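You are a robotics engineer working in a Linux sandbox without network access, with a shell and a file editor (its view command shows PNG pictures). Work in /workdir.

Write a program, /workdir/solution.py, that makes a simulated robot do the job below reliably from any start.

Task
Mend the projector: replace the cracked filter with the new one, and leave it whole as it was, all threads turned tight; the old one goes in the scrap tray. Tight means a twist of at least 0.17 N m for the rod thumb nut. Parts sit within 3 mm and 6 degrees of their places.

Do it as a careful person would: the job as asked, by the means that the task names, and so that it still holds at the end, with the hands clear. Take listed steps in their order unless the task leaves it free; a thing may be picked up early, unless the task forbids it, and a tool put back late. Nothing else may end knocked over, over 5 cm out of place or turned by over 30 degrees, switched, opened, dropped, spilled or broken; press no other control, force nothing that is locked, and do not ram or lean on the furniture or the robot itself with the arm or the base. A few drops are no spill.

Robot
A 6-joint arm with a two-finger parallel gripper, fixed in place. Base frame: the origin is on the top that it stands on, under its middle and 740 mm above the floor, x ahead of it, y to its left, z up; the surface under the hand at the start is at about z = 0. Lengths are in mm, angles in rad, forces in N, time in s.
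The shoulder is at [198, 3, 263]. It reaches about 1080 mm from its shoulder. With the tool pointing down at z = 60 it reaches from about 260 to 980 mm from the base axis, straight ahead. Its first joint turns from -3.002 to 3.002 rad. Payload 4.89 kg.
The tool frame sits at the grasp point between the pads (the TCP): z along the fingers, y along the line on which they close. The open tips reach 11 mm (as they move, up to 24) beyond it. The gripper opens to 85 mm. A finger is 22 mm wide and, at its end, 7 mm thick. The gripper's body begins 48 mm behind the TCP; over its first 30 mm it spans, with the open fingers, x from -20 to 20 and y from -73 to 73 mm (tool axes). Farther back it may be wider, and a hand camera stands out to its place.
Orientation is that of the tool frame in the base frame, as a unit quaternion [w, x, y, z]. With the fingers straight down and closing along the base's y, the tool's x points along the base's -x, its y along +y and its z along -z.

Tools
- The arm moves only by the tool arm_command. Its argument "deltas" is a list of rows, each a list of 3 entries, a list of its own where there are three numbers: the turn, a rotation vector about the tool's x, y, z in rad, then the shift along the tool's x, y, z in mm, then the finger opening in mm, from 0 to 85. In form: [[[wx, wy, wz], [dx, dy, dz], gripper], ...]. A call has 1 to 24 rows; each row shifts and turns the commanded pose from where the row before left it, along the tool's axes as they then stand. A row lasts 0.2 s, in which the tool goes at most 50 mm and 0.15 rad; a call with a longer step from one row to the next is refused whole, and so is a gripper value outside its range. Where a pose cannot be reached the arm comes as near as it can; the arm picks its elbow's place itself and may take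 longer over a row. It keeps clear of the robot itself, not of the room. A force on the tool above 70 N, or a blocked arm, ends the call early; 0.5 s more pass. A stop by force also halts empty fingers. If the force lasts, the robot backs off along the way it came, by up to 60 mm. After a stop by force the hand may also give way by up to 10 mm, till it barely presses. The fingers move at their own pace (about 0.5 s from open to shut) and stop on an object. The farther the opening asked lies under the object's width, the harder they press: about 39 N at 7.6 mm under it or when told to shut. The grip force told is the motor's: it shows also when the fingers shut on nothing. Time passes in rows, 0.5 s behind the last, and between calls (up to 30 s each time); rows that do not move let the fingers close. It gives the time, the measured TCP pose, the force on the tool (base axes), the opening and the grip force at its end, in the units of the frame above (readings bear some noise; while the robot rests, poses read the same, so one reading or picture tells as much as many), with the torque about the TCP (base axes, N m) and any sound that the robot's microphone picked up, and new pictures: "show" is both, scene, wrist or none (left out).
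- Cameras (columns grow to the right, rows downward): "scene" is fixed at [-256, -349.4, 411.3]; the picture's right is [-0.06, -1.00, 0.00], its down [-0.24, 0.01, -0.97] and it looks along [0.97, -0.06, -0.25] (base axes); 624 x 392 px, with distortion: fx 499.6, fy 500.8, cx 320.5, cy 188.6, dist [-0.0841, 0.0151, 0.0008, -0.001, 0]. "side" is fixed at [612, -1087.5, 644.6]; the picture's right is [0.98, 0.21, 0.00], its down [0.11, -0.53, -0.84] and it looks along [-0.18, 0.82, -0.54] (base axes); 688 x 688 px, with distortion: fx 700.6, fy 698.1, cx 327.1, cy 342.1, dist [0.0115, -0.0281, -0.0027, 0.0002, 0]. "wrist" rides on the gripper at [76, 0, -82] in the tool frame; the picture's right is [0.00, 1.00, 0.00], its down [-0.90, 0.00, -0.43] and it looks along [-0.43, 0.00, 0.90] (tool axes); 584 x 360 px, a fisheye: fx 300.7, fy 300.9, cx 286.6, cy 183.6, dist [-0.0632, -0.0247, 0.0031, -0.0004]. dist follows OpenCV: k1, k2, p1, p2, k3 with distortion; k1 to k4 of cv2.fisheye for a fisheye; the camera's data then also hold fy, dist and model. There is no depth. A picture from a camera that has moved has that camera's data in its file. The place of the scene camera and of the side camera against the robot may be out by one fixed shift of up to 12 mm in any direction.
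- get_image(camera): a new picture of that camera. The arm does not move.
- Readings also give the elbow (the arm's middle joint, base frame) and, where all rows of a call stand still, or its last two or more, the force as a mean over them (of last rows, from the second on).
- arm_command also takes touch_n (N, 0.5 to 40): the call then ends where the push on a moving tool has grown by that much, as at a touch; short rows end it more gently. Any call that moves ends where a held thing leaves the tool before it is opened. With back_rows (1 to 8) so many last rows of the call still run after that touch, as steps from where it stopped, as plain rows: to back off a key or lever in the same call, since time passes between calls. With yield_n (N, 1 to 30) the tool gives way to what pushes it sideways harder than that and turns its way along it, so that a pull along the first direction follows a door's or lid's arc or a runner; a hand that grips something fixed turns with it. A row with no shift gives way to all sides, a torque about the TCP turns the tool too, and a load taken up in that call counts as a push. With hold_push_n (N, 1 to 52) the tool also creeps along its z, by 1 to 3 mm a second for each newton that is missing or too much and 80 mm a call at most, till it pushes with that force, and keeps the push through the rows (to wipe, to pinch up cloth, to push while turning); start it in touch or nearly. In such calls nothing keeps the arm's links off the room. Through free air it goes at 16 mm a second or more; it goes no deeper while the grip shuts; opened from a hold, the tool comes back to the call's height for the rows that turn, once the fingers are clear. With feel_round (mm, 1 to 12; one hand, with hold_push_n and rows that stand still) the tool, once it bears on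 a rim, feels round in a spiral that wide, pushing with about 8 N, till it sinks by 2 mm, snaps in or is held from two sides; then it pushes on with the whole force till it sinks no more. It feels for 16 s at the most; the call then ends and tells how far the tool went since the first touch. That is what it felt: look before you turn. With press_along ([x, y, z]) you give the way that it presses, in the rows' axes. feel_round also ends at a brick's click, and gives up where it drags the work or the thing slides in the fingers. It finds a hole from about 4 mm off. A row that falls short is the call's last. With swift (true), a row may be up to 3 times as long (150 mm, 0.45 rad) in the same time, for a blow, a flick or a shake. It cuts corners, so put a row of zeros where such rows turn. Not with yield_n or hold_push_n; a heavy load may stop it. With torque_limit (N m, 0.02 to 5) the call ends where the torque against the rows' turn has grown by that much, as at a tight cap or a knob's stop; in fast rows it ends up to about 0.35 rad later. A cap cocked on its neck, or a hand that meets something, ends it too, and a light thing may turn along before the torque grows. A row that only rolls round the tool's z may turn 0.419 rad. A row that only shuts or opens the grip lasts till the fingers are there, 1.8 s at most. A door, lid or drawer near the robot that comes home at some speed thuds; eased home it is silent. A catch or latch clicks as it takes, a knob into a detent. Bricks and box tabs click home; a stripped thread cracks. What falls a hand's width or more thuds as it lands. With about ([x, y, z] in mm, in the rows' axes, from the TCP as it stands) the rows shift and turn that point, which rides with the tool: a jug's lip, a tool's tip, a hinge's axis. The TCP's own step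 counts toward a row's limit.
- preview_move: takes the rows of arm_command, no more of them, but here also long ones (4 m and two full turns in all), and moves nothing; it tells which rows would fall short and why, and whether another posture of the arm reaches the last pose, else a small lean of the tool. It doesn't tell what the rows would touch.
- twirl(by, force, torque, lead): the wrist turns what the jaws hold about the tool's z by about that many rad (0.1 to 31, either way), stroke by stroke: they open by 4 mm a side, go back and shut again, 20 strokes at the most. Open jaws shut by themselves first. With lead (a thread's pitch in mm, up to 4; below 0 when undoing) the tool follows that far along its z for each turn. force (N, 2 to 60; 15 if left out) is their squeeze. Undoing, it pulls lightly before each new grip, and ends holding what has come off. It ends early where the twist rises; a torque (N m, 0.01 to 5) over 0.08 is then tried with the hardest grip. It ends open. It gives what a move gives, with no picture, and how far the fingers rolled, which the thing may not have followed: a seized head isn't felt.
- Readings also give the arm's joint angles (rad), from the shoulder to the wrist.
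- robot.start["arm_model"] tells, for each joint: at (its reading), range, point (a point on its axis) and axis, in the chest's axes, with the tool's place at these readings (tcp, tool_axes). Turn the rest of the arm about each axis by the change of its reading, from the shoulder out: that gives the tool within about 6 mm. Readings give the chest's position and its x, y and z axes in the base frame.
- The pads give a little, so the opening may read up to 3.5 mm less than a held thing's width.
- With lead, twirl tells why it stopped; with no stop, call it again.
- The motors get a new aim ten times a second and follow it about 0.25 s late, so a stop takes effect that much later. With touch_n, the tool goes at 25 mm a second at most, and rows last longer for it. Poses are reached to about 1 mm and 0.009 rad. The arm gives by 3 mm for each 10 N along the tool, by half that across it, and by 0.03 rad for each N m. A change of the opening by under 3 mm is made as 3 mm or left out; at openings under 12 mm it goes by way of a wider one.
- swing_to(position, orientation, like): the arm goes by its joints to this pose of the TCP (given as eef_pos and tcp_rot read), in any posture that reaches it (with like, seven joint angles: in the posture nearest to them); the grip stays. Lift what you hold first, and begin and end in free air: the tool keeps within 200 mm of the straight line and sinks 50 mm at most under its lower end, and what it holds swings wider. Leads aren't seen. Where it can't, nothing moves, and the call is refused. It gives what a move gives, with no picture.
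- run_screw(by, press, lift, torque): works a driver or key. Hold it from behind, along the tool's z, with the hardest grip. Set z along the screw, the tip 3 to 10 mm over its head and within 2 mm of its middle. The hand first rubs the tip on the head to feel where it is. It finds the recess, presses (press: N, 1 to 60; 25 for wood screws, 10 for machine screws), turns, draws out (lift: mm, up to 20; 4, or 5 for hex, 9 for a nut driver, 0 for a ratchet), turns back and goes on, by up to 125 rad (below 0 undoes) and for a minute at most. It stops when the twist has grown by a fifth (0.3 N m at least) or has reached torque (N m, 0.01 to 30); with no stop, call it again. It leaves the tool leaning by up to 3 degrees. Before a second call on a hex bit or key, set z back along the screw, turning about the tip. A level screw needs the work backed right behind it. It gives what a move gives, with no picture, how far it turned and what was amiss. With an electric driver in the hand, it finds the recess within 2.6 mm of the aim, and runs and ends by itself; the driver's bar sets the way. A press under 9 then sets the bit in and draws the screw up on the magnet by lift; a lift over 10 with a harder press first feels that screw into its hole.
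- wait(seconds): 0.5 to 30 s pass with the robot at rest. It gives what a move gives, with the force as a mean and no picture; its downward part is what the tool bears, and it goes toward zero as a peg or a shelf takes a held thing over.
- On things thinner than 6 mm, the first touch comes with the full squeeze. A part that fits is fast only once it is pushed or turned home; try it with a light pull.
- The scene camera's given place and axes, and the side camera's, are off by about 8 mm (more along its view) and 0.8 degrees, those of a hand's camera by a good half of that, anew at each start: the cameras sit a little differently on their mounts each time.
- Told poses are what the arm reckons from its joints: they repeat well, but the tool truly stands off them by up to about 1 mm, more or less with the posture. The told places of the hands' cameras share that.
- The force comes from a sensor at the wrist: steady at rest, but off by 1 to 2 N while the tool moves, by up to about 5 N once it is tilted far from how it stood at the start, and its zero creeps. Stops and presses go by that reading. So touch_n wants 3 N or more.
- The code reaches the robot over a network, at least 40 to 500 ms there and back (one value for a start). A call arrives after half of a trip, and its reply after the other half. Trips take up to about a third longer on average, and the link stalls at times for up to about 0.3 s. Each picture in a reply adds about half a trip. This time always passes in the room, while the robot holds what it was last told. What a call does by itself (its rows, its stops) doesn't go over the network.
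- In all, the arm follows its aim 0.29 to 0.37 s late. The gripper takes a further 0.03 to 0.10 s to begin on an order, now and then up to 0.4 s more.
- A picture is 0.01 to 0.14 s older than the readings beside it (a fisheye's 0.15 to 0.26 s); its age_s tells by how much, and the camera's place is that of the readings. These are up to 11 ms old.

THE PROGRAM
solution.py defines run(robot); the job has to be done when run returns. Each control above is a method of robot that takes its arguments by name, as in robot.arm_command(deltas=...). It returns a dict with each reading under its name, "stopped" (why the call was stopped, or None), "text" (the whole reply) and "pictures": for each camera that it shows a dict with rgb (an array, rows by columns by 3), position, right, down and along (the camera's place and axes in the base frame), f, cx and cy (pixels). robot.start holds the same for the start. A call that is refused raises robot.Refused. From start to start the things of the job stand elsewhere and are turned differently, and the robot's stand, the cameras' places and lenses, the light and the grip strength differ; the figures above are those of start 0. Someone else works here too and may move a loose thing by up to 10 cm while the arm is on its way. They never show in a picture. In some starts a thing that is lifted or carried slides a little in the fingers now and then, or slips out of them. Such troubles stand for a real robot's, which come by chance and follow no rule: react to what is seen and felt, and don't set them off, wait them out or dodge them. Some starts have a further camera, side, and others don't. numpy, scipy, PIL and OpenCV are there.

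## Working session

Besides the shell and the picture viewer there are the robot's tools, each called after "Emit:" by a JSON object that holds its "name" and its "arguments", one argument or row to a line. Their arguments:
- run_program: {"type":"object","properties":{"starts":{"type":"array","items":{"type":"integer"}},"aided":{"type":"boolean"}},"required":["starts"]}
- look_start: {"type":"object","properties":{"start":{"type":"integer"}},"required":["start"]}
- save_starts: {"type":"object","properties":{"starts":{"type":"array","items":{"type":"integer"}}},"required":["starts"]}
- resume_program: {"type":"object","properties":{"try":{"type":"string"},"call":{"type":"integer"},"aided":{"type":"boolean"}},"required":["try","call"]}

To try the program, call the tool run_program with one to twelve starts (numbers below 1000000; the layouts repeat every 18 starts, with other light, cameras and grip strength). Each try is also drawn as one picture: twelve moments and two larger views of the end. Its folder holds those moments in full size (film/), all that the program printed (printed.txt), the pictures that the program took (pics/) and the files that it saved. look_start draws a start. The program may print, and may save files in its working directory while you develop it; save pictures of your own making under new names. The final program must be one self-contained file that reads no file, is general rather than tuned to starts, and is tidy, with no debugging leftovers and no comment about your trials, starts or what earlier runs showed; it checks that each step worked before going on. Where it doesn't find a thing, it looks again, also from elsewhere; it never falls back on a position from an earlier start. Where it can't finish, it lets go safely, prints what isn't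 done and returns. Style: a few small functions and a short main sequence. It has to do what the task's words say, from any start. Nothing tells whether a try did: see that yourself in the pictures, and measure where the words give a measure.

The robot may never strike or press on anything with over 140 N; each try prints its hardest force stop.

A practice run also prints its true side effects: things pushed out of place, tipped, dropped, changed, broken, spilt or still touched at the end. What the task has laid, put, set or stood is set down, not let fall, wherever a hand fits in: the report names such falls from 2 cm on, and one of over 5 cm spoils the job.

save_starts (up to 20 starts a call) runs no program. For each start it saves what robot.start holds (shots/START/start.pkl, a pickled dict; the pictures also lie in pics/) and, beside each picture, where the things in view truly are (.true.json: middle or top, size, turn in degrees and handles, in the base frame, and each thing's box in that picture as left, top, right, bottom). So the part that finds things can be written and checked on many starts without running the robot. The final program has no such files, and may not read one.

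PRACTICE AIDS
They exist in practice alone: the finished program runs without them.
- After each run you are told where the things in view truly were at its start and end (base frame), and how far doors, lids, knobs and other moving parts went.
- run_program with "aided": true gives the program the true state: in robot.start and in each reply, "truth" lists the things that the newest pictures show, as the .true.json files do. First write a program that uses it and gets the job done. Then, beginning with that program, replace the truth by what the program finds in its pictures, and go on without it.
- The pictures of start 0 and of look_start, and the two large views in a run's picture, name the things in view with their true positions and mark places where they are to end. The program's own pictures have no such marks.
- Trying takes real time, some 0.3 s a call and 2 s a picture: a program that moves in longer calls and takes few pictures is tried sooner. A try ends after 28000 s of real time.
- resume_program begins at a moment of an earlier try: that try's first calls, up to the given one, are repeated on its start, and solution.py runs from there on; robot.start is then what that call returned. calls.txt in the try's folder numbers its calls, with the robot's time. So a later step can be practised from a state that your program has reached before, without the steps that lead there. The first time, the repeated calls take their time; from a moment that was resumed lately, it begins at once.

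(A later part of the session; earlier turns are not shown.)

Emit:
{"name": "run_program", "arguments": {
  "starts": [136,137,138,139,140,141,142,143,144,145,146,147]
}}

```text
start 136: the program ran to its end; ended at 1394 s after 376 calls; force stops 0; side effects: none; picture: runs/037_start136/film.png
truly, at the start (base frame, mm): grating plate middle [158.0, -385.0, 49.0], turned -90.0 degrees; lens plate middle [158.0, -385.0, 67.0], turned -90.0 degrees; new filter middle [189.0, -658.0, 9.0], turned 12.0 degrees; rod thumb nut middle [158.0, -351.0, 101.0], turned -90.0 degrees; rod thumb nut middle [158.0, -419.0, 101.0], turned -90.0 degrees; cracked filter middle [158.0, -385.0, 85.0], turned -90.0 degrees; scrap tray top [57.0, -490.0, 4.0], turned 42.0 degrees; projector leaflet middle [339.0, -382.0, 133.0], turned -95.0 degrees; scrap tray middle [57.0, -490.0, 11.0], turned 42.0 degrees
truly, at the end (base frame, mm): grating plate middle [158.0, -385.0, 49.0], turned -90.0 degrees; lens plate middle [158.0, -385.0, 67.0], turned -90.0 degrees; new filter middle [158.0, -385.0, 85.0], turned 90.0 degrees; rod thumb nut middle [158.0, -419.0, 101.0], turned 55.0 degrees; rod thumb nut middle [158.0, -351.0, 101.0], turned -127.0 degrees; cracked filter middle [56.0, -490.0, 13.0], turned 43.0 degrees; scrap tray top [57.0, -490.0, 4.0], turned 42.0 degrees; projector leaflet middle [339.0, -382.0, 133.0], turned -95.0 degrees; scrap tray middle [57.0, -490.0, 11.0], turned 42.0 degrees; red plug middle [278.0, -100.0, 8.0], turned -90.0 degrees; green plug middle [280.0, -53.0, 8.0], turned -90.0 degrees; yellow plug middle [280.0, -6.0, 8.0], turned -90.0 degrees
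The projector is mended.

start 137: the program ran to its end; ended at 1490 s after 367 calls; force stops 0; side effects: none; picture: runs/037_start137/film.png
truly, at the start (base frame, mm): grating plate middle [208.0, -285.0, 49.0], turned -90.0 degrees; lens plate middle [208.0, -285.0, 67.0], turned -90.0 degrees; new filter middle [337.0, -300.0, 9.0], turned -89.0 degrees; rod thumb nut middle [208.0, -251.0, 101.0], turned -90.0 degrees; rod thumb nut middle [208.0, -319.0, 101.0], turned -90.0 degrees; cracked filter middle [208.0, -285.0, 85.0], turned -90.0 degrees; scrap tray top [263.0, -445.0, 4.0], turned -90.0 degrees; scrap tray middle [263.0, -445.0, 11.0], turned -90.0 degrees
truly, at the end (base frame, mm): grating plate middle [208.0, -285.0, 49.0], turned -90.0 degrees; lens plate middle [208.0, -285.0, 67.0], turned -90.0 degrees; new filter middle [208.0, -285.0, 85.0], turned -90.0 degrees; rod thumb nut middle [208.0, -251.0, 101.0], turned 35.0 degrees; rod thumb nut middle [208.0, -319.0, 101.0], turned -140.0 degrees; cracked filter middle [263.0, -445.0, 13.0], turned -90.0 degrees; scrap tray top [263.0, -445.0, 4.0], turned -90.0 degrees; scrap tray middle [263.0, -445.0, 11.0], turned -90.0 degrees; projector leaflet middle [498.0, -389.0, 133.0], turned -97.0 degrees; red plug middle [328.0, 0.0, 8.0], turned -90.0 degrees; green plug middle [329.0, 47.0, 8.0], turned -90.0 degrees; yellow plug middle [329.0, 94.0, 8.0], turned -90.0 degrees
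The projector is mended.

start 138: the program ran to its end; ended at 1654 s after 366 calls; force stops 0; side effects: none; picture: runs/037_start138/film.png
truly, at the start (base frame, mm): grating plate middle [258.0, -585.0, 49.0], turned -90.0 degrees; lens plate middle [258.0, -585.0, 67.0], turned -90.0 degrees; new filter middle [335.0, -517.0, 9.0], turned 146.0 degrees; rod thumb nut middle [258.0, -551.0, 101.0], turned -90.0 degrees; rod thumb nut middle [258.0, -619.0, 101.0], turned -90.0 degrees; cracked filter middle [258.0, -585.0, 85.0], turned -90.0 degrees; scrap tray top [228.0, -802.0, 4.0], turned -105.0 degrees; projector leaflet middle [544.0, -616.0, 133.0], turned -101.0 degrees; red plug middle [378.0, -300.0, 8.0], turned -90.0 degrees
truly, at the end (base frame, mm): grating plate middle [258.0, -585.0, 49.0], turned -90.0 degrees; lens plate middle [258.0, -585.0, 67.0], turned -90.0 degrees; new filter middle [258.0, -585.0, 85.0], turned 90.0 degrees; rod thumb nut middle [258.0, -619.0, 101.0], turned -4.0 degrees; rod thumb nut middle [258.0, -551.0, 101.0], turned 135.0 degrees; cracked filter middle [228.0, -803.0, 13.0], turned -105.0 degrees; scrap tray top [228.0, -802.0, 4.0], turned -105.0 degrees; projector leaflet middle [544.0, -616.0, 133.0], turned -101.0 degrees; scrap tray middle [228.0, -802.0, 11.0], turned -105.0 degrees; red plug middle [378.0, -300.0, 8.0], turned -90.0 degrees; green plug middle [380.0, -253.0, 8.0], turned -90.0 degrees; yellow plug middle [380.0, -206.0, 8.0], turned -90.0 degrees
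The projector is mended.

start 139: the program ran to its end; ended at 1465 s after 350 calls; force stops 0; side effects: none; picture: runs/037_start139/film.png
truly, at the start (base frame, mm): grating plate middle [634.0, 9.0, 49.0], turned 0.0 degrees; lens plate middle [634.0, 9.0, 67.0], turned 0.0 degrees; new filter middle [730.0, -104.0, 9.0], turned -37.0 degrees; rod thumb nut middle [600.0, 9.0, 102.0], turned 0.0 degrees; rod thumb nut middle [668.0, 9.0, 102.0], turned 0.0 degrees; cracked filter middle [634.0, 9.0, 85.0], turned 0.0 degrees; scrap tray top [793.0, 64.0, 4.0], turned 0.0 degrees; scrap tray middle [793.0, 64.0, 11.0], turned 0.0 degrees
truly, at the end (base frame, mm): grating plate middle [634.0, 9.0, 49.0], turned 0.0 degrees; lens plate middle [634.0, 9.0, 67.0], turned 0.0 degrees; new filter middle [634.0, 9.0, 85.0], turned 0.0 degrees; rod thumb nut middle [668.0, 9.0, 101.0], turned -73.0 degrees; rod thumb nut middle [600.0, 9.0, 101.0], turned 38.0 degrees; cracked filter middle [794.0, 63.0, 13.0], turned 0.0 degrees; scrap tray top [794.0, 64.0, 4.0], turned 0.0 degrees; scrap tray middle [794.0, 64.0, 11.0], turned 0.0 degrees; projector leaflet middle [764.0, 277.0, 133.0], turned 2.0 degrees; red plug middle [348.0, 128.0, 8.0], turned 0.0 degrees; green plug middle [301.0, 130.0, 8.0], turned 0.0 degrees; yellow plug middle [254.0, 130.0, 8.0], turned 0.0 degrees
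The projector is mended.

start 140: the program ran to its end; ended at 1703 s after 415 calls; force stops 0; side effects: none; picture: runs/037_start140/film.png
truly, at the start (base frame, mm): grating plate middle [384.0, -90.0, 49.0], turned -45.0 degrees; lens plate middle [384.0, -90.0, 67.0], turned -45.0 degrees; new filter middle [345.0, -270.0, 9.0], turned 7.0 degrees; rod thumb nut middle [360.0, -66.0, 101.0], turned -45.0 degrees; rod thumb nut middle [408.0, -114.0, 101.0], turned -45.0 degrees; cracked filter middle [384.0, -90.0, 85.0], turned -45.0 degrees; scrap tray top [536.0, -164.0, 4.0], turned -45.0 degrees; projector leaflet middle [601.0, 50.0, 133.0], turned -46.0 degrees; scrap tray middle [536.0, -164.0, 11.0], turned -45.0 degrees
truly, at the end (base frame, mm): grating plate middle [384.0, -90.0, 49.0], turned -45.0 degrees; lens plate middle [384.0, -90.0, 67.0], turned -45.0 degrees; new filter middle [384.0, -90.0, 85.0], turned -45.0 degrees; rod thumb nut middle [360.0, -66.0, 101.0], turned -131.0 degrees; rod thumb nut middle [408.0, -114.0, 101.0], turned -92.0 degrees; cracked filter middle [537.0, -164.0, 13.0], turned -45.0 degrees; scrap tray top [536.0, -164.0, 4.0], turned -45.0 degrees; projector leaflet middle [601.0, 50.0, 133.0], turned -46.0 degrees; scrap tray middle [536.0, -164.0, 11.0], turned -45.0 degrees; red plug middle [267.0, 196.0, 8.0], turned -45.0 degrees; green plug middle [235.0, 231.0, 8.0], turned -45.0 degrees; yellow plug middle [202.0, 264.0, 8.0], turned -45.0 degrees
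fit nut: the part slipped out of the fingers
The projector is mended.

start 141: the program ran to its end; ended at 1533 s after 365 calls; force stops 0; side effects: none; picture: runs/037_start141/film.png
truly, at the start (base frame, mm): grating plate middle [349.0, -125.0, 49.0], turned -45.0 degrees; lens plate middle [349.0, -125.0, 67.0], turned -45.0 degrees; new filter middle [333.0, -331.0, 9.0], turned -140.0 degrees; rod thumb nut middle [325.0, -101.0, 101.0], turned -45.0 degrees; rod thumb nut middle [373.0, -149.0, 101.0], turned -45.0 degrees; cracked filter middle [349.0, -125.0, 85.0], turned -45.0 degrees; scrap tray top [501.0, -199.0, 4.0], turned -45.0 degrees; scrap tray middle [501.0, -199.0, 11.0], turned -45.0 degrees
truly, at the end (base frame, mm): grating plate middle [349.0, -125.0, 49.0], turned -45.0 degrees; lens plate middle [349.0, -125.0, 67.0], turned -45.0 degrees; new filter middle [349.0, -125.0, 85.0], turned -45.0 degrees; rod thumb nut middle [325.0, -101.0, 101.0], turned -78.0 degrees; rod thumb nut middle [373.0, -149.0, 101.0], turned -78.0 degrees; cracked filter middle [500.0, -200.0, 13.0], turned -45.0 degrees; scrap tray top [501.0, -199.0, 4.0], turned -45.0 degrees; projector leaflet middle [525.0, 64.0, 133.0], turned -55.0 degrees; scrap tray middle [501.0, -199.0, 11.0], turned -45.0 degrees; red plug middle [232.0, 161.0, 8.0], turned -45.0 degrees; green plug middle [200.0, 196.0, 8.0], turned -45.0 degrees; yellow plug middle [167.0, 229.0, 8.0], turned -45.0 degrees
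The projector is mended.

start 142: the program ran to its end; ended at 1433 s after 377 calls; force stops 0; side effects: none; picture: runs/037_start142/film.png
truly, at the start (base frame, mm): grating plate middle [455.0, -161.0, 49.0], turned -45.0 degrees; lens plate middle [455.0, -161.0, 67.0], turned -45.0 degrees; new filter middle [461.0, -395.0, 9.0], turned -148.0 degrees; rod thumb nut middle [431.0, -136.0, 101.0], turned -45.0 degrees; rod thumb nut middle [479.0, -185.0, 101.0], turned -45.0 degrees; cracked filter middle [455.0, -161.0, 85.0], turned -45.0 degrees; scrap tray top [607.0, -235.0, 4.0], turned -45.0 degrees; projector leaflet middle [732.0, -47.0, 133.0], turned -42.0 degrees; scrap tray middle [607.0, -235.0, 11.0], turned -45.0 degrees
truly, at the end (base frame, mm): grating plate middle [455.0, -161.0, 49.0], turned -45.0 degrees; lens plate middle [455.0, -161.0, 67.0], turned -45.0 degrees; new filter middle [455.0, -161.0, 85.0], turned -45.0 degrees; rod thumb nut middle [479.0, -185.0, 101.0], turned 84.0 degrees; rod thumb nut middle [431.0, -136.0, 101.0], turned -98.0 degrees; cracked filter middle [607.0, -235.0, 13.0], turned -45.0 degrees; scrap tray top [607.0, -235.0, 4.0], turned -45.0 degrees; scrap tray middle [607.0, -235.0, 11.0], turned -45.0 degrees; projector leaflet middle [732.0, -47.0, 133.0], turned -42.0 degrees; red plug middle [338.0, 126.0, 8.0], turned -45.0 degrees; green plug middle [306.0, 160.0, 8.0], turned -45.0 degrees; yellow plug middle [273.0, 193.0, 8.0], turned -45.0 degrees
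The projector is mended.

start 143: the program ran to its end; ended at 1731 s after 453 calls; force stops 0; side effects: none; picture: runs/037_start143/film.png
truly, at the start (base frame, mm): grating plate middle [633.0, 109.0, 49.0], turned 0.0 degrees; lens plate middle [633.0, 109.0, 67.0], turned 0.0 degrees; new filter middle [931.0, 162.0, 9.0], turned -151.0 degrees; rod thumb nut middle [599.0, 109.0, 102.0], turned 0.0 degrees; rod thumb nut middle [667.0, 109.0, 102.0], turned 0.0 degrees; cracked filter middle [633.0, 109.0, 85.0], turned 0.0 degrees; scrap tray top [656.0, 209.0, 4.0], turned 179.0 degrees; scrap tray middle [656.0, 209.0, 11.0], turned 179.0 degrees
truly, at the end (base frame, mm): grating plate middle [633.0, 109.0, 49.0], turned 0.0 degrees; lens plate middle [633.0, 109.0, 67.0], turned 0.0 degrees; new filter middle [633.0, 109.0, 85.0], turned -180.0 degrees; rod thumb nut middle [599.0, 109.0, 101.0], turned 97.0 degrees; rod thumb nut middle [667.0, 109.0, 101.0], turned -1.0 degrees; cracked filter middle [656.0, 209.0, 13.0], turned -2.0 degrees; scrap tray top [657.0, 209.0, 4.0], turned 179.0 degrees; scrap tray middle [657.0, 209.0, 11.0], turned 179.0 degrees; projector leaflet middle [648.0, 405.0, 133.0], turned 2.0 degrees; red plug middle [348.0, 228.0, 8.0], turned 0.0 degrees; green plug middle [301.0, 230.0, 8.0], turned 0.0 degrees; yellow plug middle [254.0, 230.0, 8.0], turned 0.0 degrees
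scrap filter: the part slipped out of the fingers
The projector is mended.

start 144: the program ran to its end; ended at 1365 s after 367 calls; force stops 0; side effects: none; picture: runs/037_start144/film.png
truly, at the start (base frame, mm): grating plate middle [525.0, -302.0, 49.0], turned -45.0 degrees; lens plate middle [525.0, -302.0, 67.0], turned -45.0 degrees; new filter middle [533.0, -510.0, 9.0], turned 64.0 degrees; rod thumb nut middle [501.0, -278.0, 102.0], turned -45.0 degrees; rod thumb nut middle [549.0, -326.0, 102.0], turned -45.0 degrees; cracked filter middle [525.0, -302.0, 85.0], turned -45.0 degrees; scrap tray top [677.0, -376.0, 4.0], turned -45.0 degrees; red plug middle [409.0, -16.0, 8.0], turned -45.0 degrees; green plug middle [377.0, 19.0, 8.0], turned -45.0 degrees; yellow plug middle [343.0, 52.0, 8.0], turned -45.0 degrees
truly, at the end (base frame, mm): grating plate middle [525.0, -302.0, 49.0], turned -45.0 degrees; lens plate middle [525.0, -302.0, 67.0], turned -45.0 degrees; new filter middle [526.0, -302.0, 85.0], turned 135.0 degrees; rod thumb nut middle [549.0, -326.0, 101.0], turned -82.0 degrees; rod thumb nut middle [501.0, -278.0, 101.0], turned -80.0 degrees; cracked filter middle [678.0, -376.0, 13.0], turned -45.0 degrees; scrap tray top [678.0, -376.0, 4.0], turned -45.0 degrees; scrap tray middle [678.0, -376.0, 11.0], turned -45.0 degrees; projector leaflet middle [774.0, -189.0, 133.0], turned -50.0 degrees; red plug middle [409.0, -16.0, 8.0], turned -45.0 degrees; green plug middle [377.0, 19.0, 8.0], turned -45.0 degrees; yellow plug middle [343.0, 52.0, 8.0], turned -45.0 degrees
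The projector is mended.

start 145: the program ran to its end; ended at 1433 s after 366 calls; force stops 0; side effects: none; picture: runs/037_start145/film.png
truly, at the start (base frame, mm): grating plate middle [419.0, -54.0, 49.0], turned -45.0 degrees; lens plate middle [419.0, -54.0, 67.0], turned -45.0 degrees; new filter middle [368.0, -244.0, 9.0], turned 61.0 degrees; rod thumb nut middle [395.0, -30.0, 101.0], turned -45.0 degrees; rod thumb nut middle [443.0, -78.0, 101.0], turned -45.0 degrees; cracked filter middle [419.0, -54.0, 85.0], turned -45.0 degrees; scrap tray top [571.0, -129.0, 4.0], turned -45.0 degrees; red plug middle [302.0, 232.0, 8.0], turned -45.0 degrees; green plug middle [270.0, 266.0, 8.0], turned -45.0 degrees; yellow plug middle [237.0, 299.0, 8.0], turned -45.0 degrees; projector leaflet middle [678.0, 90.0, 133.0], turned -49.0 degrees
truly, at the end (base frame, mm): grating plate middle [419.0, -54.0, 49.0], turned -45.0 degrees; lens plate middle [419.0, -54.0, 67.0], turned -45.0 degrees; new filter middle [420.0, -55.0, 85.0], turned 135.0 degrees; rod thumb nut middle [395.0, -30.0, 101.0], turned -85.0 degrees; rod thumb nut middle [443.0, -78.0, 101.0], turned -87.0 degrees; cracked filter middle [571.0, -128.0, 13.0], turned -45.0 degrees; scrap tray top [571.0, -129.0, 4.0], turned -45.0 degrees; scrap tray middle [571.0, -129.0, 11.0], turned -45.0 degrees; projector leaflet middle [678.0, 90.0, 133.0], turned -49.0 degrees; red plug middle [302.0, 232.0, 8.0], turned -45.0 degrees; green plug middle [270.0, 266.0, 8.0], turned -45.0 degrees; yellow plug middle [237.0, 299.0, 8.0], turned -45.0 degrees
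The projector is mended.

start 146: the program ran to its end; ended at 1544 s after 357 calls; force stops 0; side effects: none; picture: runs/037_start146/film.png
truly, at the start (base frame, mm): grating plate middle [634.0, 9.0, 49.0], turned 0.0 degrees; lens plate middle [634.0, 9.0, 67.0], turned 0.0 degrees; new filter middle [791.0, -78.0, 9.0], turned 128.0 degrees; rod thumb nut middle [600.0, 9.0, 102.0], turned 0.0 degrees; rod thumb nut middle [668.0, 9.0, 102.0], turned 0.0 degrees; cracked filter middle [634.0, 9.0, 85.0], turned 0.0 degrees; scrap tray top [785.0, 55.0, 4.0], turned 10.0 degrees; projector leaflet middle [652.0, 269.0, 133.0], turned -7.0 degrees; red plug middle [348.0, 128.0, 8.0], turned 0.0 degrees; scrap tray middle [785.0, 55.0, 11.0], turned 10.0 degrees; green plug middle [301.0, 130.0, 8.0], turned 0.0 degrees
truly, at the end (base frame, mm): grating plate middle [634.0, 9.0, 49.0], turned 0.0 degrees; lens plate middle [634.0, 9.0, 67.0], turned 0.0 degrees; new filter middle [634.0, 9.0, 85.0], turned -180.0 degrees; rod thumb nut middle [600.0, 9.0, 101.0], turned -82.0 degrees; rod thumb nut middle [668.0, 9.0, 101.0], turned -83.0 degrees; cracked filter middle [786.0, 54.0, 13.0], turned 10.0 degrees; scrap tray top [786.0, 55.0, 4.0], turned 10.0 degrees; scrap tray middle [786.0, 55.0, 11.0], turned 10.0 degrees; projector leaflet middle [652.0, 269.0, 133.0], turned -7.0 degrees; red plug middle [348.0, 128.0, 8.0], turned 0.0 degrees; green plug middle [301.0, 130.0, 8.0], turned 0.0 degrees; yellow plug middle [254.0, 130.0, 8.0], turned 0.0 degrees
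The projector is mended.

start 147: the program ran to its end; ended at 1484 s after 380 calls; force stops 0; side effects: none; picture: runs/037_start147/film.png
truly, at the start (base frame, mm): grating plate middle [285.0, 258.0, 49.0], turned 0.0 degrees; lens plate middle [285.0, 258.0, 67.0], turned 0.0 degrees; new filter middle [438.0, 90.0, 9.0], turned -11.0 degrees; rod thumb nut middle [251.0, 258.0, 101.0], turned 0.0 degrees; rod thumb nut middle [319.0, 258.0, 101.0], turned 0.0 degrees; cracked filter middle [285.0, 258.0, 85.0], turned 0.0 degrees; scrap tray top [417.0, 318.0, 4.0], turned 149.0 degrees; scrap tray middle [417.0, 318.0, 11.0], turned 149.0 degrees
truly, at the end (base frame, mm): grating plate middle [285.0, 258.0, 49.0], turned 0.0 degrees; lens plate middle [285.0, 258.0, 67.0], turned 0.0 degrees; new filter middle [285.0, 258.0, 85.0], turned 0.0 degrees; rod thumb nut middle [251.0, 258.0, 101.0], turned -47.0 degrees; rod thumb nut middle [319.0, 258.0, 101.0], turned -44.0 degrees; cracked filter middle [418.0, 317.0, 13.0], turned 149.0 degrees; scrap tray top [417.0, 318.0, 4.0], turned 149.0 degrees; scrap tray middle [417.0, 318.0, 11.0], turned 149.0 degrees; projector leaflet middle [263.0, 534.0, 133.0], turned -7.0 degrees; red plug middle [0.0, 378.0, 8.0], turned 0.0 degrees; green plug middle [-47.0, 380.0, 8.0], turned 0.0 degrees; yellow plug middle [-94.0, 380.0, 8.0], turned 0.0 degrees
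The projector is mended.
```

```bash
cd /workdir; ls runs/037_start140 runs/037_start140/film; grep -n "twirl" runs/037_start140/calls.txt | cut -c1-420 | head -30; echo; head -5 runs/037_start140/calls.txt | cut -c1-300; cmp solution.py dev/final_036.py && echo same
```

```text
runs/037_start140:
calls.txt
film
film.png
pics
printed.txt
solution.py

runs/037_start140/film:
00_0s.png
01_29s.png
02_53s.png
03_78s.png
04_276s.png
05_397s.png
06_551s.png
07_691s.png
08_874s.png
09_1076s.png
10_1355s.png
11_1703s.png
45:45 143.5 s twirl
46:46 217.2 s twirl
47:47 262.0 s twirl
79:79 396.9 s twirl
80:80 470.9 s twirl
81:81 516.1 s twirl
320:320 1160.1 s twirl
321:321 1222.0 s twirl
322:322 1257.7 s twirl
323:323 1276.6 s twirl
399:399 1544.5 s twirl
400:400 1605.9 s twirl
401:401 1666.2 s twirl
402:402 1678.1 s twirl

1 0.4 s preview_move
2 10.7 s arm_command
3 11.9 s arm_command
4 13.0 s preview_move
5 15.2 s arm_command
same
```

View /workdir/runs/037_start140/film.png

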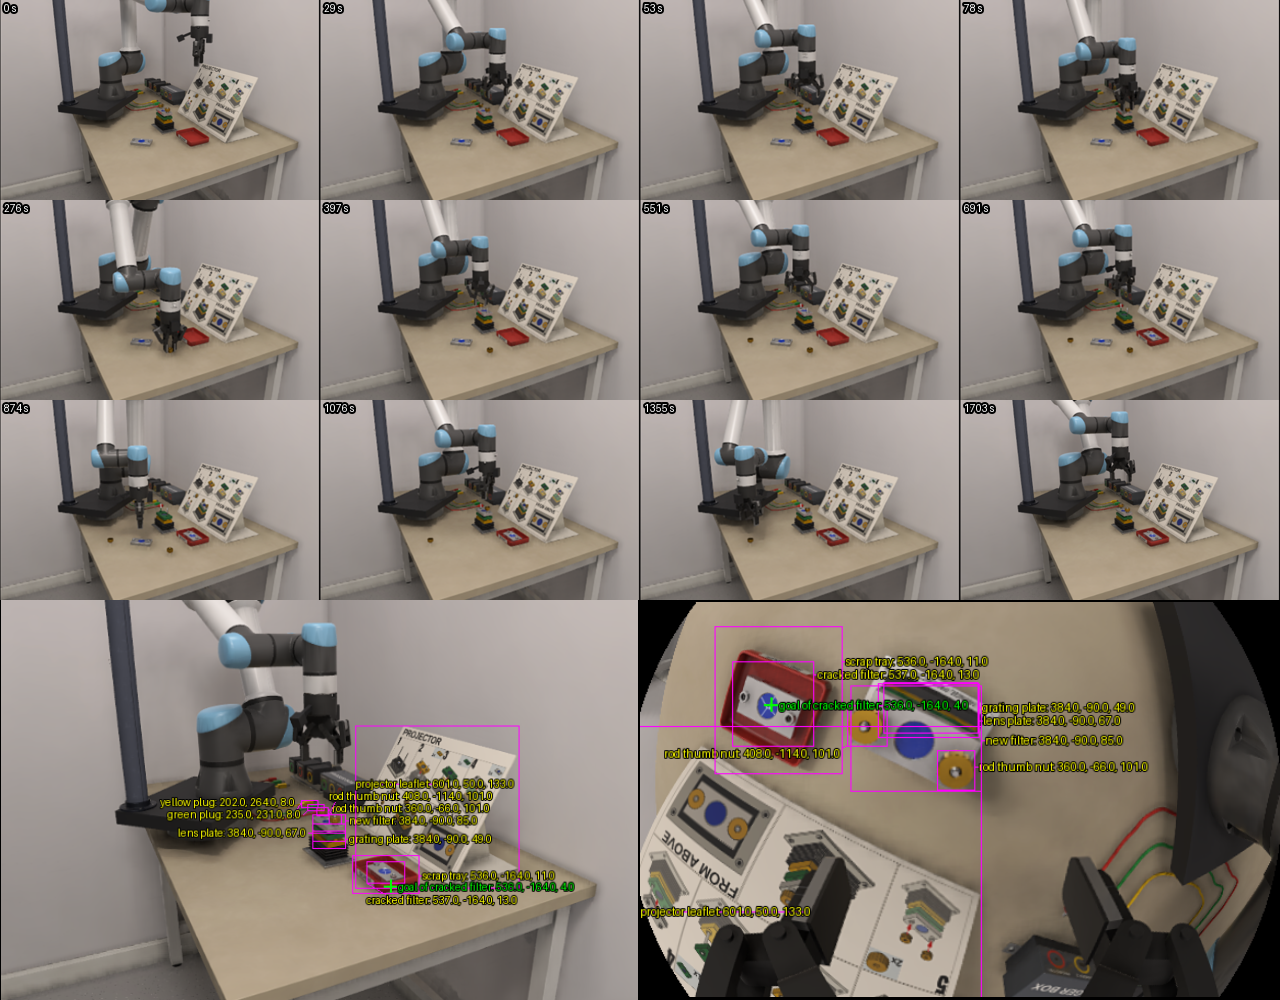

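View /workdir/runs/037_start143/film.png

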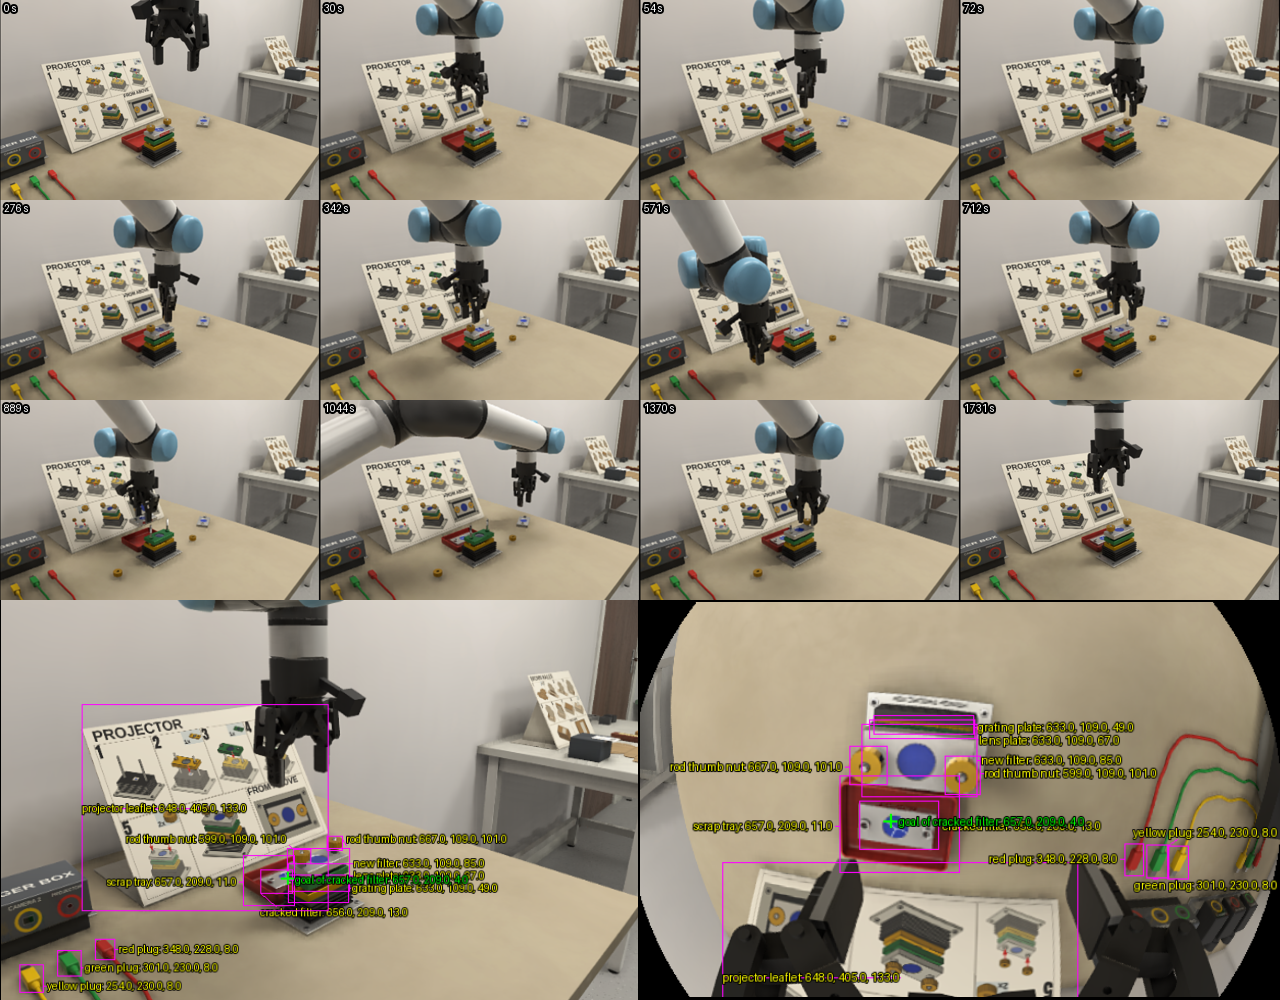

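Emit:
{"name": "run_program", "arguments": {
  "starts": [148,149,150,151,152,153,154,155,156,157,158,159]
}}

```text
start 148: the program ran to its end; ended at 1918 s after 517 calls; force stops 0; side effects: none; picture: runs/038_start148/film.png
truly, at the start (base frame, mm): grating plate middle [455.0, -161.0, 49.0], turned -45.0 degrees; lens plate middle [455.0, -161.0, 67.0], turned -45.0 degrees; new filter middle [490.0, -319.0, 9.0], turned -81.0 degrees; rod thumb nut middle [431.0, -136.0, 101.0], turned -45.0 degrees; rod thumb nut middle [479.0, -185.0, 101.0], turned -45.0 degrees; cracked filter middle [455.0, -161.0, 85.0], turned -45.0 degrees; scrap tray top [607.0, -235.0, 4.0], turned -45.0 degrees; red plug middle [338.0, 126.0, 8.0], turned -45.0 degrees; projector leaflet middle [701.0, -33.0, 133.0], turned -35.0 degrees; green plug middle [306.0, 160.0, 8.0], turned -45.0 degrees; yellow plug middle [273.0, 193.0, 8.0], turned -45.0 degrees
truly, at the end (base frame, mm): grating plate middle [455.0, -161.0, 49.0], turned -45.0 degrees; lens plate middle [455.0, -161.0, 67.0], turned -45.0 degrees; new filter middle [455.0, -161.0, 85.0], turned 135.0 degrees; rod thumb nut middle [479.0, -185.0, 101.0], turned -64.0 degrees; rod thumb nut middle [431.0, -136.0, 101.0], turned 165.0 degrees; cracked filter middle [607.0, -235.0, 13.0], turned -45.0 degrees; scrap tray top [607.0, -235.0, 4.0], turned -45.0 degrees; scrap tray middle [607.0, -235.0, 11.0], turned -45.0 degrees; projector leaflet middle [701.0, -33.0, 133.0], turned -35.0 degrees; red plug middle [338.0, 126.0, 8.0], turned -45.0 degrees; green plug middle [306.0, 160.0, 8.0], turned -45.0 degrees; yellow plug middle [273.0, 193.0, 8.0], turned -45.0 degrees
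take off nut: the part slipped out of the fingers
take off nut: the part slipped out of the fingers
fit filter: the part slipped out of the fingers
fit nut: the thing is not where it was seen
The projector is mended.

start 149: the program ran to its end; ended at 1477 s after 378 calls; force stops 0; side effects: none; picture: runs/038_start149/film.png
truly, at the start (base frame, mm): grating plate middle [258.0, -285.0, 49.0], turned -90.0 degrees; lens plate middle [258.0, -285.0, 67.0], turned -90.0 degrees; new filter middle [80.0, -404.0, 9.0], turned -179.0 degrees; rod thumb nut middle [258.0, -251.0, 101.0], turned -90.0 degrees; rod thumb nut middle [258.0, -319.0, 101.0], turned -90.0 degrees; cracked filter middle [258.0, -285.0, 85.0], turned -90.0 degrees; scrap tray top [209.0, -445.0, 4.0], turned -8.0 degrees; scrap tray middle [209.0, -445.0, 11.0], turned -8.0 degrees
truly, at the end (base frame, mm): grating plate middle [258.0, -285.0, 49.0], turned -90.0 degrees; lens plate middle [258.0, -285.0, 67.0], turned -90.0 degrees; new filter middle [258.0, -285.0, 85.0], turned -90.0 degrees; rod thumb nut middle [258.0, -319.0, 101.0], turned -134.0 degrees; rod thumb nut middle [258.0, -251.0, 101.0], turned 82.0 degrees; cracked filter middle [209.0, -445.0, 13.0], turned -8.0 degrees; scrap tray top [209.0, -445.0, 4.0], turned -8.0 degrees; projector leaflet middle [467.0, -266.0, 133.0], turned -81.0 degrees; scrap tray middle [209.0, -445.0, 11.0], turned -8.0 degrees; red plug middle [378.0, 0.0, 8.0], turned -90.0 degrees; green plug middle [379.0, 47.0, 8.0], turned -90.0 degrees; yellow plug middle [379.0, 94.0, 8.0], turned -90.0 degrees
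The projector is mended.

start 150: the program ran to its end; ended at 1499 s after 381 calls; force stops 0; side effects: none; picture: runs/038_start150/film.png
truly, at the start (base frame, mm): grating plate middle [524.0, -300.0, 49.0], turned -45.0 degrees; lens plate middle [524.0, -300.0, 67.0], turned -45.0 degrees; new filter middle [592.0, -248.0, 9.0], turned 146.0 degrees; rod thumb nut middle [500.0, -276.0, 102.0], turned -45.0 degrees; rod thumb nut middle [548.0, -324.0, 102.0], turned -45.0 degrees; cracked filter middle [524.0, -300.0, 85.0], turned -45.0 degrees; scrap tray top [676.0, -375.0, 4.0], turned -45.0 degrees
truly, at the end (base frame, mm): grating plate middle [524.0, -300.0, 49.0], turned -45.0 degrees; lens plate middle [524.0, -301.0, 67.0], turned -45.0 degrees; new filter middle [524.0, -300.0, 85.0], turned 135.0 degrees; rod thumb nut middle [548.0, -324.0, 101.0], turned -42.0 degrees; rod thumb nut middle [500.0, -276.0, 101.0], turned 47.0 degrees; cracked filter middle [676.0, -375.0, 13.0], turned -45.0 degrees; scrap tray top [676.0, -375.0, 4.0], turned -45.0 degrees; projector leaflet middle [728.0, -150.0, 133.0], turned -43.0 degrees; scrap tray middle [676.0, -375.0, 11.0], turned -45.0 degrees; red plug middle [407.0, -14.0, 8.0], turned -45.0 degrees; green plug middle [375.0, 20.0, 8.0], turned -45.0 degrees; yellow plug middle [342.0, 53.0, 8.0], turned -45.0 degrees
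fit nut: the thing is not where it was seen
The projector is mended.

start 151: the program ran to its end; ended at 1737 s after 394 calls; force stops 0; side effects: none; picture: runs/038_start151/film.png
truly, at the start (base frame, mm): grating plate middle [634.0, 208.0, 49.0], turned 0.0 degrees; lens plate middle [634.0, 208.0, 67.0], turned 0.0 degrees; new filter middle [691.0, 85.0, 9.0], turned 54.0 degrees; rod thumb nut middle [600.0, 208.0, 102.0], turned 0.0 degrees; rod thumb nut middle [668.0, 208.0, 102.0], turned 0.0 degrees; cracked filter middle [634.0, 208.0, 85.0], turned 0.0 degrees; scrap tray top [872.0, 147.0, 4.0], turned 124.0 degrees; projector leaflet middle [680.0, 492.0, 133.0], turned 10.0 degrees; red plug middle [349.0, 328.0, 8.0], turned 0.0 degrees; green plug middle [302.0, 329.0, 8.0], turned 0.0 degrees; yellow plug middle [255.0, 329.0, 8.0], turned 0.0 degrees
truly, at the end (base frame, mm): grating plate middle [634.0, 208.0, 49.0], turned 0.0 degrees; lens plate middle [634.0, 208.0, 67.0], turned 0.0 degrees; new filter middle [634.0, 208.0, 85.0], turned 0.0 degrees; rod thumb nut middle [668.0, 208.0, 101.0], turned -92.0 degrees; rod thumb nut middle [600.0, 208.0, 101.0], turned -105.0 degrees; cracked filter middle [872.0, 146.0, 13.0], turned -56.0 degrees; scrap tray top [872.0, 147.0, 4.0], turned 124.0 degrees; projector leaflet middle [680.0, 492.0, 133.0], turned 10.0 degrees; red plug middle [349.0, 328.0, 8.0], turned 0.0 degrees; scrap tray middle [872.0, 147.0, 11.0], turned 124.0 degrees; green plug middle [302.0, 329.0, 8.0], turned 0.0 degrees; yellow plug middle [255.0, 329.0, 8.0], turned 0.0 degrees
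fit filter: the part slipped out of the fingers
The projector is mended.

start 152: the program ran to its end; ended at 1501 s after 369 calls; force stops 0; side effects: none; picture: runs/038_start152/film.png
truly, at the start (base frame, mm): grating plate middle [490.0, -125.0, 49.0], turned -45.0 degrees; lens plate middle [490.0, -125.0, 67.0], turned -45.0 degrees; new filter middle [499.0, -253.0, 9.0], turned -83.0 degrees; rod thumb nut middle [466.0, -101.0, 101.0], turned -45.0 degrees; rod thumb nut middle [514.0, -149.0, 101.0], turned -45.0 degrees; cracked filter middle [490.0, -125.0, 85.0], turned -45.0 degrees; scrap tray top [642.0, -199.0, 4.0], turned -45.0 degrees; scrap tray middle [642.0, -199.0, 11.0], turned -45.0 degrees; projector leaflet middle [770.0, -1.0, 133.0], turned -41.0 degrees
truly, at the end (base frame, mm): grating plate middle [490.0, -125.0, 49.0], turned -45.0 degrees; lens plate middle [490.0, -125.0, 67.0], turned -45.0 degrees; new filter middle [490.0, -125.0, 85.0], turned 135.0 degrees; rod thumb nut middle [466.0, -101.0, 101.0], turned -89.0 degrees; rod thumb nut middle [514.0, -149.0, 101.0], turned 6.0 degrees; cracked filter middle [642.0, -199.0, 13.0], turned -45.0 degrees; scrap tray top [642.0, -200.0, 4.0], turned -45.0 degrees; scrap tray middle [642.0, -200.0, 11.0], turned -45.0 degrees; projector leaflet middle [770.0, -1.0, 133.0], turned -41.0 degrees; red plug middle [373.0, 161.0, 8.0], turned -45.0 degrees; green plug middle [341.0, 196.0, 8.0], turned -45.0 degrees; yellow plug middle [308.0, 229.0, 8.0], turned -45.0 degrees
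The projector is mended.

start 153: the program ran to its end; ended at 1738 s after 389 calls; force stops 0; side effects: none; picture: runs/038_start153/film.png
truly, at the start (base frame, mm): grating plate middle [258.0, -285.0, 49.0], turned -90.0 degrees; lens plate middle [258.0, -285.0, 67.0], turned -90.0 degrees; new filter middle [122.0, -346.0, 9.0], turned -53.0 degrees; rod thumb nut middle [258.0, -251.0, 101.0], turned -90.0 degrees; rod thumb nut middle [258.0, -319.0, 101.0], turned -90.0 degrees; cracked filter middle [258.0, -285.0, 85.0], turned -90.0 degrees; scrap tray top [313.0, -445.0, 4.0], turned -90.0 degrees; red plug middle [378.0, 0.0, 8.0], turned -90.0 degrees; green plug middle [379.0, 47.0, 8.0], turned -90.0 degrees; projector leaflet middle [557.0, -391.0, 133.0], turned -97.0 degrees
truly, at the end (base frame, mm): grating plate middle [258.0, -285.0, 49.0], turned -90.0 degrees; lens plate middle [258.0, -285.0, 67.0], turned -90.0 degrees; new filter middle [258.0, -285.0, 85.0], turned -90.0 degrees; rod thumb nut middle [258.0, -319.0, 101.0], turned -38.0 degrees; rod thumb nut middle [258.0, -251.0, 101.0], turned -35.0 degrees; cracked filter middle [313.0, -446.0, 13.0], turned -90.0 degrees; scrap tray top [313.0, -445.0, 4.0], turned -90.0 degrees; scrap tray middle [313.0, -445.0, 11.0], turned -90.0 degrees; projector leaflet middle [557.0, -391.0, 133.0], turned -97.0 degrees; red plug middle [378.0, 0.0, 8.0], turned -90.0 degrees; green plug middle [379.0, 47.0, 8.0], turned -90.0 degrees; yellow plug middle [379.0, 94.0, 8.0], turned -90.0 degrees
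take off nut: the part could not be lifted
The projector is mended.

start 154: the program ran to its end; ended at 1581 s after 361 calls; force stops 0; side effects: none; picture: runs/038_start154/film.png
truly, at the start (base frame, mm): grating plate middle [158.0, -385.0, 49.0], turned -90.0 degrees; lens plate middle [158.0, -385.0, 67.0], turned -90.0 degrees; new filter middle [189.0, -658.0, 9.0], turned 12.0 degrees; rod thumb nut middle [158.0, -351.0, 101.0], turned -90.0 degrees; rod thumb nut middle [158.0, -419.0, 101.0], turned -90.0 degrees; cracked filter middle [158.0, -385.0, 85.0], turned -90.0 degrees; scrap tray top [57.0, -490.0, 4.0], turned 42.0 degrees; scrap tray middle [57.0, -490.0, 11.0], turned 42.0 degrees
truly, at the end (base frame, mm): grating plate middle [158.0, -385.0, 49.0], turned -90.0 degrees; lens plate middle [158.0, -385.0, 67.0], turned -90.0 degrees; new filter middle [158.0, -385.0, 85.0], turned 90.0 degrees; rod thumb nut middle [158.0, -351.0, 101.0], turned -125.0 degrees; rod thumb nut middle [158.0, -419.0, 101.0], turned -156.0 degrees; cracked filter middle [57.0, -490.0, 13.0], turned -138.0 degrees; scrap tray top [57.0, -490.0, 4.0], turned 42.0 degrees; projector leaflet middle [339.0, -382.0, 133.0], turned -95.0 degrees; scrap tray middle [57.0, -490.0, 11.0], turned 42.0 degrees; red plug middle [278.0, -100.0, 8.0], turned -90.0 degrees; green plug middle [280.0, -53.0, 8.0], turned -90.0 degrees; yellow plug middle [280.0, -6.0, 8.0], turned -90.0 degrees
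The projector is mended.

start 155: the program ran to its end; ended at 1552 s after 377 calls; force stops 0; side effects: none; picture: runs/038_start155/film.png
truly, at the start (base frame, mm): grating plate middle [208.0, -285.0, 49.0], turned -90.0 degrees; lens plate middle [208.0, -285.0, 67.0], turned -90.0 degrees; new filter middle [337.0, -300.0, 9.0], turned -89.0 degrees; rod thumb nut middle [208.0, -251.0, 101.0], turned -90.0 degrees; rod thumb nut middle [208.0, -319.0, 101.0], turned -90.0 degrees; cracked filter middle [208.0, -285.0, 85.0], turned -90.0 degrees; scrap tray top [263.0, -445.0, 4.0], turned -90.0 degrees; projector leaflet middle [498.0, -389.0, 133.0], turned -97.0 degrees
truly, at the end (base frame, mm): grating plate middle [208.0, -285.0, 49.0], turned -90.0 degrees; lens plate middle [208.0, -285.0, 67.0], turned -90.0 degrees; new filter middle [208.0, -285.0, 85.0], turned -90.0 degrees; rod thumb nut middle [208.0, -251.0, 101.0], turned -154.0 degrees; rod thumb nut middle [208.0, -319.0, 101.0], turned -142.0 degrees; cracked filter middle [263.0, -444.0, 13.0], turned -90.0 degrees; scrap tray top [263.0, -445.0, 4.0], turned -90.0 degrees; scrap tray middle [263.0, -445.0, 11.0], turned -90.0 degrees; projector leaflet middle [498.0, -389.0, 133.0], turned -97.0 degrees; red plug middle [328.0, 0.0, 8.0], turned -90.0 degrees; green plug middle [330.0, 47.0, 8.0], turned -90.0 degrees; yellow plug middle [330.0, 94.0, 8.0], turned -90.0 degrees
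The projector is mended.

start 156: the program ran to its end; ended at 1455 s after 370 calls; force stops 0; side effects: none; picture: runs/038_start156/film.png
truly, at the start (base frame, mm): grating plate middle [258.0, -585.0, 49.0], turned -90.0 degrees; lens plate middle [258.0, -585.0, 67.0], turned -90.0 degrees; new filter middle [335.0, -517.0, 9.0], turned 146.0 degrees; rod thumb nut middle [258.0, -551.0, 101.0], turned -90.0 degrees; rod thumb nut middle [258.0, -619.0, 101.0], turned -90.0 degrees; cracked filter middle [258.0, -585.0, 85.0], turned -90.0 degrees; scrap tray top [228.0, -802.0, 4.0], turned -105.0 degrees; red plug middle [378.0, -300.0, 8.0], turned -90.0 degrees; green plug middle [380.0, -253.0, 8.0], turned -90.0 degrees; projector leaflet middle [544.0, -617.0, 133.0], turned -101.0 degrees; yellow plug middle [380.0, -206.0, 8.0], turned -90.0 degrees
truly, at the end (base frame, mm): grating plate middle [258.0, -585.0, 49.0], turned -90.0 degrees; lens plate middle [258.0, -585.0, 67.0], turned -90.0 degrees; new filter middle [258.0, -585.0, 85.0], turned 90.0 degrees; rod thumb nut middle [258.0, -619.0, 101.0], turned -103.0 degrees; rod thumb nut middle [258.0, -551.0, 101.0], turned -137.0 degrees; cracked filter middle [227.0, -803.0, 13.0], turned -105.0 degrees; scrap tray top [228.0, -802.0, 4.0], turned -105.0 degrees; projector leaflet middle [544.0, -617.0, 133.0], turned -101.0 degrees; scrap tray middle [228.0, -802.0, 11.0], turned -105.0 degrees; red plug middle [378.0, -300.0, 8.0], turned -90.0 degrees; green plug middle [380.0, -253.0, 8.0], turned -90.0 degrees; yellow plug middle [380.0, -206.0, 8.0], turned -90.0 degrees
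The projector is mended.

start 157: the program ran to its end; ended at 1503 s after 376 calls; force stops 0; side effects: none; picture: runs/038_start157/film.png
truly, at the start (base frame, mm): grating plate middle [634.0, 9.0, 49.0], turned 0.0 degrees; lens plate middle [634.0, 9.0, 67.0], turned 0.0 degrees; new filter middle [730.0, -104.0, 9.0], turned -37.0 degrees; rod thumb nut middle [600.0, 9.0, 102.0], turned 0.0 degrees; rod thumb nut middle [668.0, 9.0, 102.0], turned 0.0 degrees; cracked filter middle [634.0, 9.0, 85.0], turned 0.0 degrees; scrap tray top [793.0, 64.0, 4.0], turned 0.0 degrees; scrap tray middle [793.0, 64.0, 11.0], turned 0.0 degrees
truly, at the end (base frame, mm): grating plate middle [634.0, 9.0, 49.0], turned 0.0 degrees; lens plate middle [634.0, 9.0, 67.0], turned 0.0 degrees; new filter middle [634.0, 9.0, 85.0], turned 0.0 degrees; rod thumb nut middle [668.0, 9.0, 101.0], turned -43.0 degrees; rod thumb nut middle [600.0, 9.0, 101.0], turned -41.0 degrees; cracked filter middle [794.0, 64.0, 13.0], turned 0.0 degrees; scrap tray top [794.0, 64.0, 4.0], turned 0.0 degrees; scrap tray middle [794.0, 64.0, 11.0], turned 0.0 degrees; projector leaflet middle [764.0, 277.0, 133.0], turned 2.0 degrees; red plug middle [348.0, 128.0, 8.0], turned 0.0 degrees; green plug middle [301.0, 130.0, 8.0], turned 0.0 degrees; yellow plug middle [254.0, 130.0, 8.0], turned 0.0 degrees
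The projector is mended.

start 158: the program ran to its end; ended at 1599 s after 401 calls; force stops 0; side effects: none; picture: runs/038_start158/film.png
truly, at the start (base frame, mm): grating plate middle [384.0, -90.0, 49.0], turned -45.0 degrees; lens plate middle [384.0, -90.0, 67.0], turned -45.0 degrees; new filter middle [345.0, -270.0, 9.0], turned 7.0 degrees; rod thumb nut middle [360.0, -66.0, 101.0], turned -45.0 degrees; rod thumb nut middle [408.0, -114.0, 101.0], turned -45.0 degrees; cracked filter middle [384.0, -90.0, 85.0], turned -45.0 degrees; scrap tray top [536.0, -164.0, 4.0], turned -45.0 degrees; projector leaflet middle [601.0, 50.0, 133.0], turned -46.0 degrees; red plug middle [267.0, 196.0, 8.0], turned -45.0 degrees; green plug middle [235.0, 231.0, 8.0], turned -45.0 degrees; yellow plug middle [202.0, 264.0, 8.0], turned -45.0 degrees
truly, at the end (base frame, mm): grating plate middle [384.0, -90.0, 49.0], turned -45.0 degrees; lens plate middle [384.0, -90.0, 67.0], turned -45.0 degrees; new filter middle [384.0, -90.0, 85.0], turned -45.0 degrees; rod thumb nut middle [360.0, -66.0, 101.0], turned -91.0 degrees; rod thumb nut middle [408.0, -114.0, 101.0], turned 150.0 degrees; cracked filter middle [536.0, -164.0, 13.0], turned -45.0 degrees; scrap tray top [536.0, -164.0, 4.0], turned -45.0 degrees; projector leaflet middle [601.0, 50.0, 133.0], turned -46.0 degrees; scrap tray middle [536.0, -164.0, 11.0], turned -45.0 degrees; red plug middle [267.0, 196.0, 8.0], turned -45.0 degrees; green plug middle [235.0, 231.0, 8.0], turned -45.0 degrees; yellow plug middle [202.0, 264.0, 8.0], turned -45.0 degrees
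fit nut: the thing is not where it was seen
The projector is mended.

start 159: the program ran to its end; ended at 1565 s after 378 calls; force stops 0; side effects: none; picture: runs/038_start159/film.png
truly, at the start (base frame, mm): grating plate middle [349.0, -125.0, 49.0], turned -45.0 degrees; lens plate middle [349.0, -125.0, 67.0], turned -45.0 degrees; new filter middle [333.0, -331.0, 9.0], turned -140.0 degrees; rod thumb nut middle [325.0, -101.0, 101.0], turned -45.0 degrees; rod thumb nut middle [373.0, -149.0, 101.0], turned -45.0 degrees; cracked filter middle [349.0, -125.0, 85.0], turned -45.0 degrees; scrap tray top [501.0, -199.0, 4.0], turned -45.0 degrees; scrap tray middle [501.0, -199.0, 11.0], turned -45.0 degrees
truly, at the end (base frame, mm): grating plate middle [349.0, -125.0, 49.0], turned -45.0 degrees; lens plate middle [349.0, -125.0, 67.0], turned -45.0 degrees; new filter middle [349.0, -125.0, 85.0], turned -45.0 degrees; rod thumb nut middle [325.0, -101.0, 101.0], turned -82.0 degrees; rod thumb nut middle [373.0, -149.0, 101.0], turned -76.0 degrees; cracked filter middle [500.0, -201.0, 13.0], turned -45.0 degrees; scrap tray top [501.0, -199.0, 4.0], turned -45.0 degrees; projector leaflet middle [525.0, 64.0, 133.0], turned -55.0 degrees; scrap tray middle [501.0, -199.0, 11.0], turned -45.0 degrees; red plug middle [232.0, 161.0, 8.0], turned -45.0 degrees; green plug middle [200.0, 196.0, 8.0], turned -45.0 degrees; yellow plug middle [167.0, 229.0, 8.0], turned -45.0 degrees
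The projector is mended.
```

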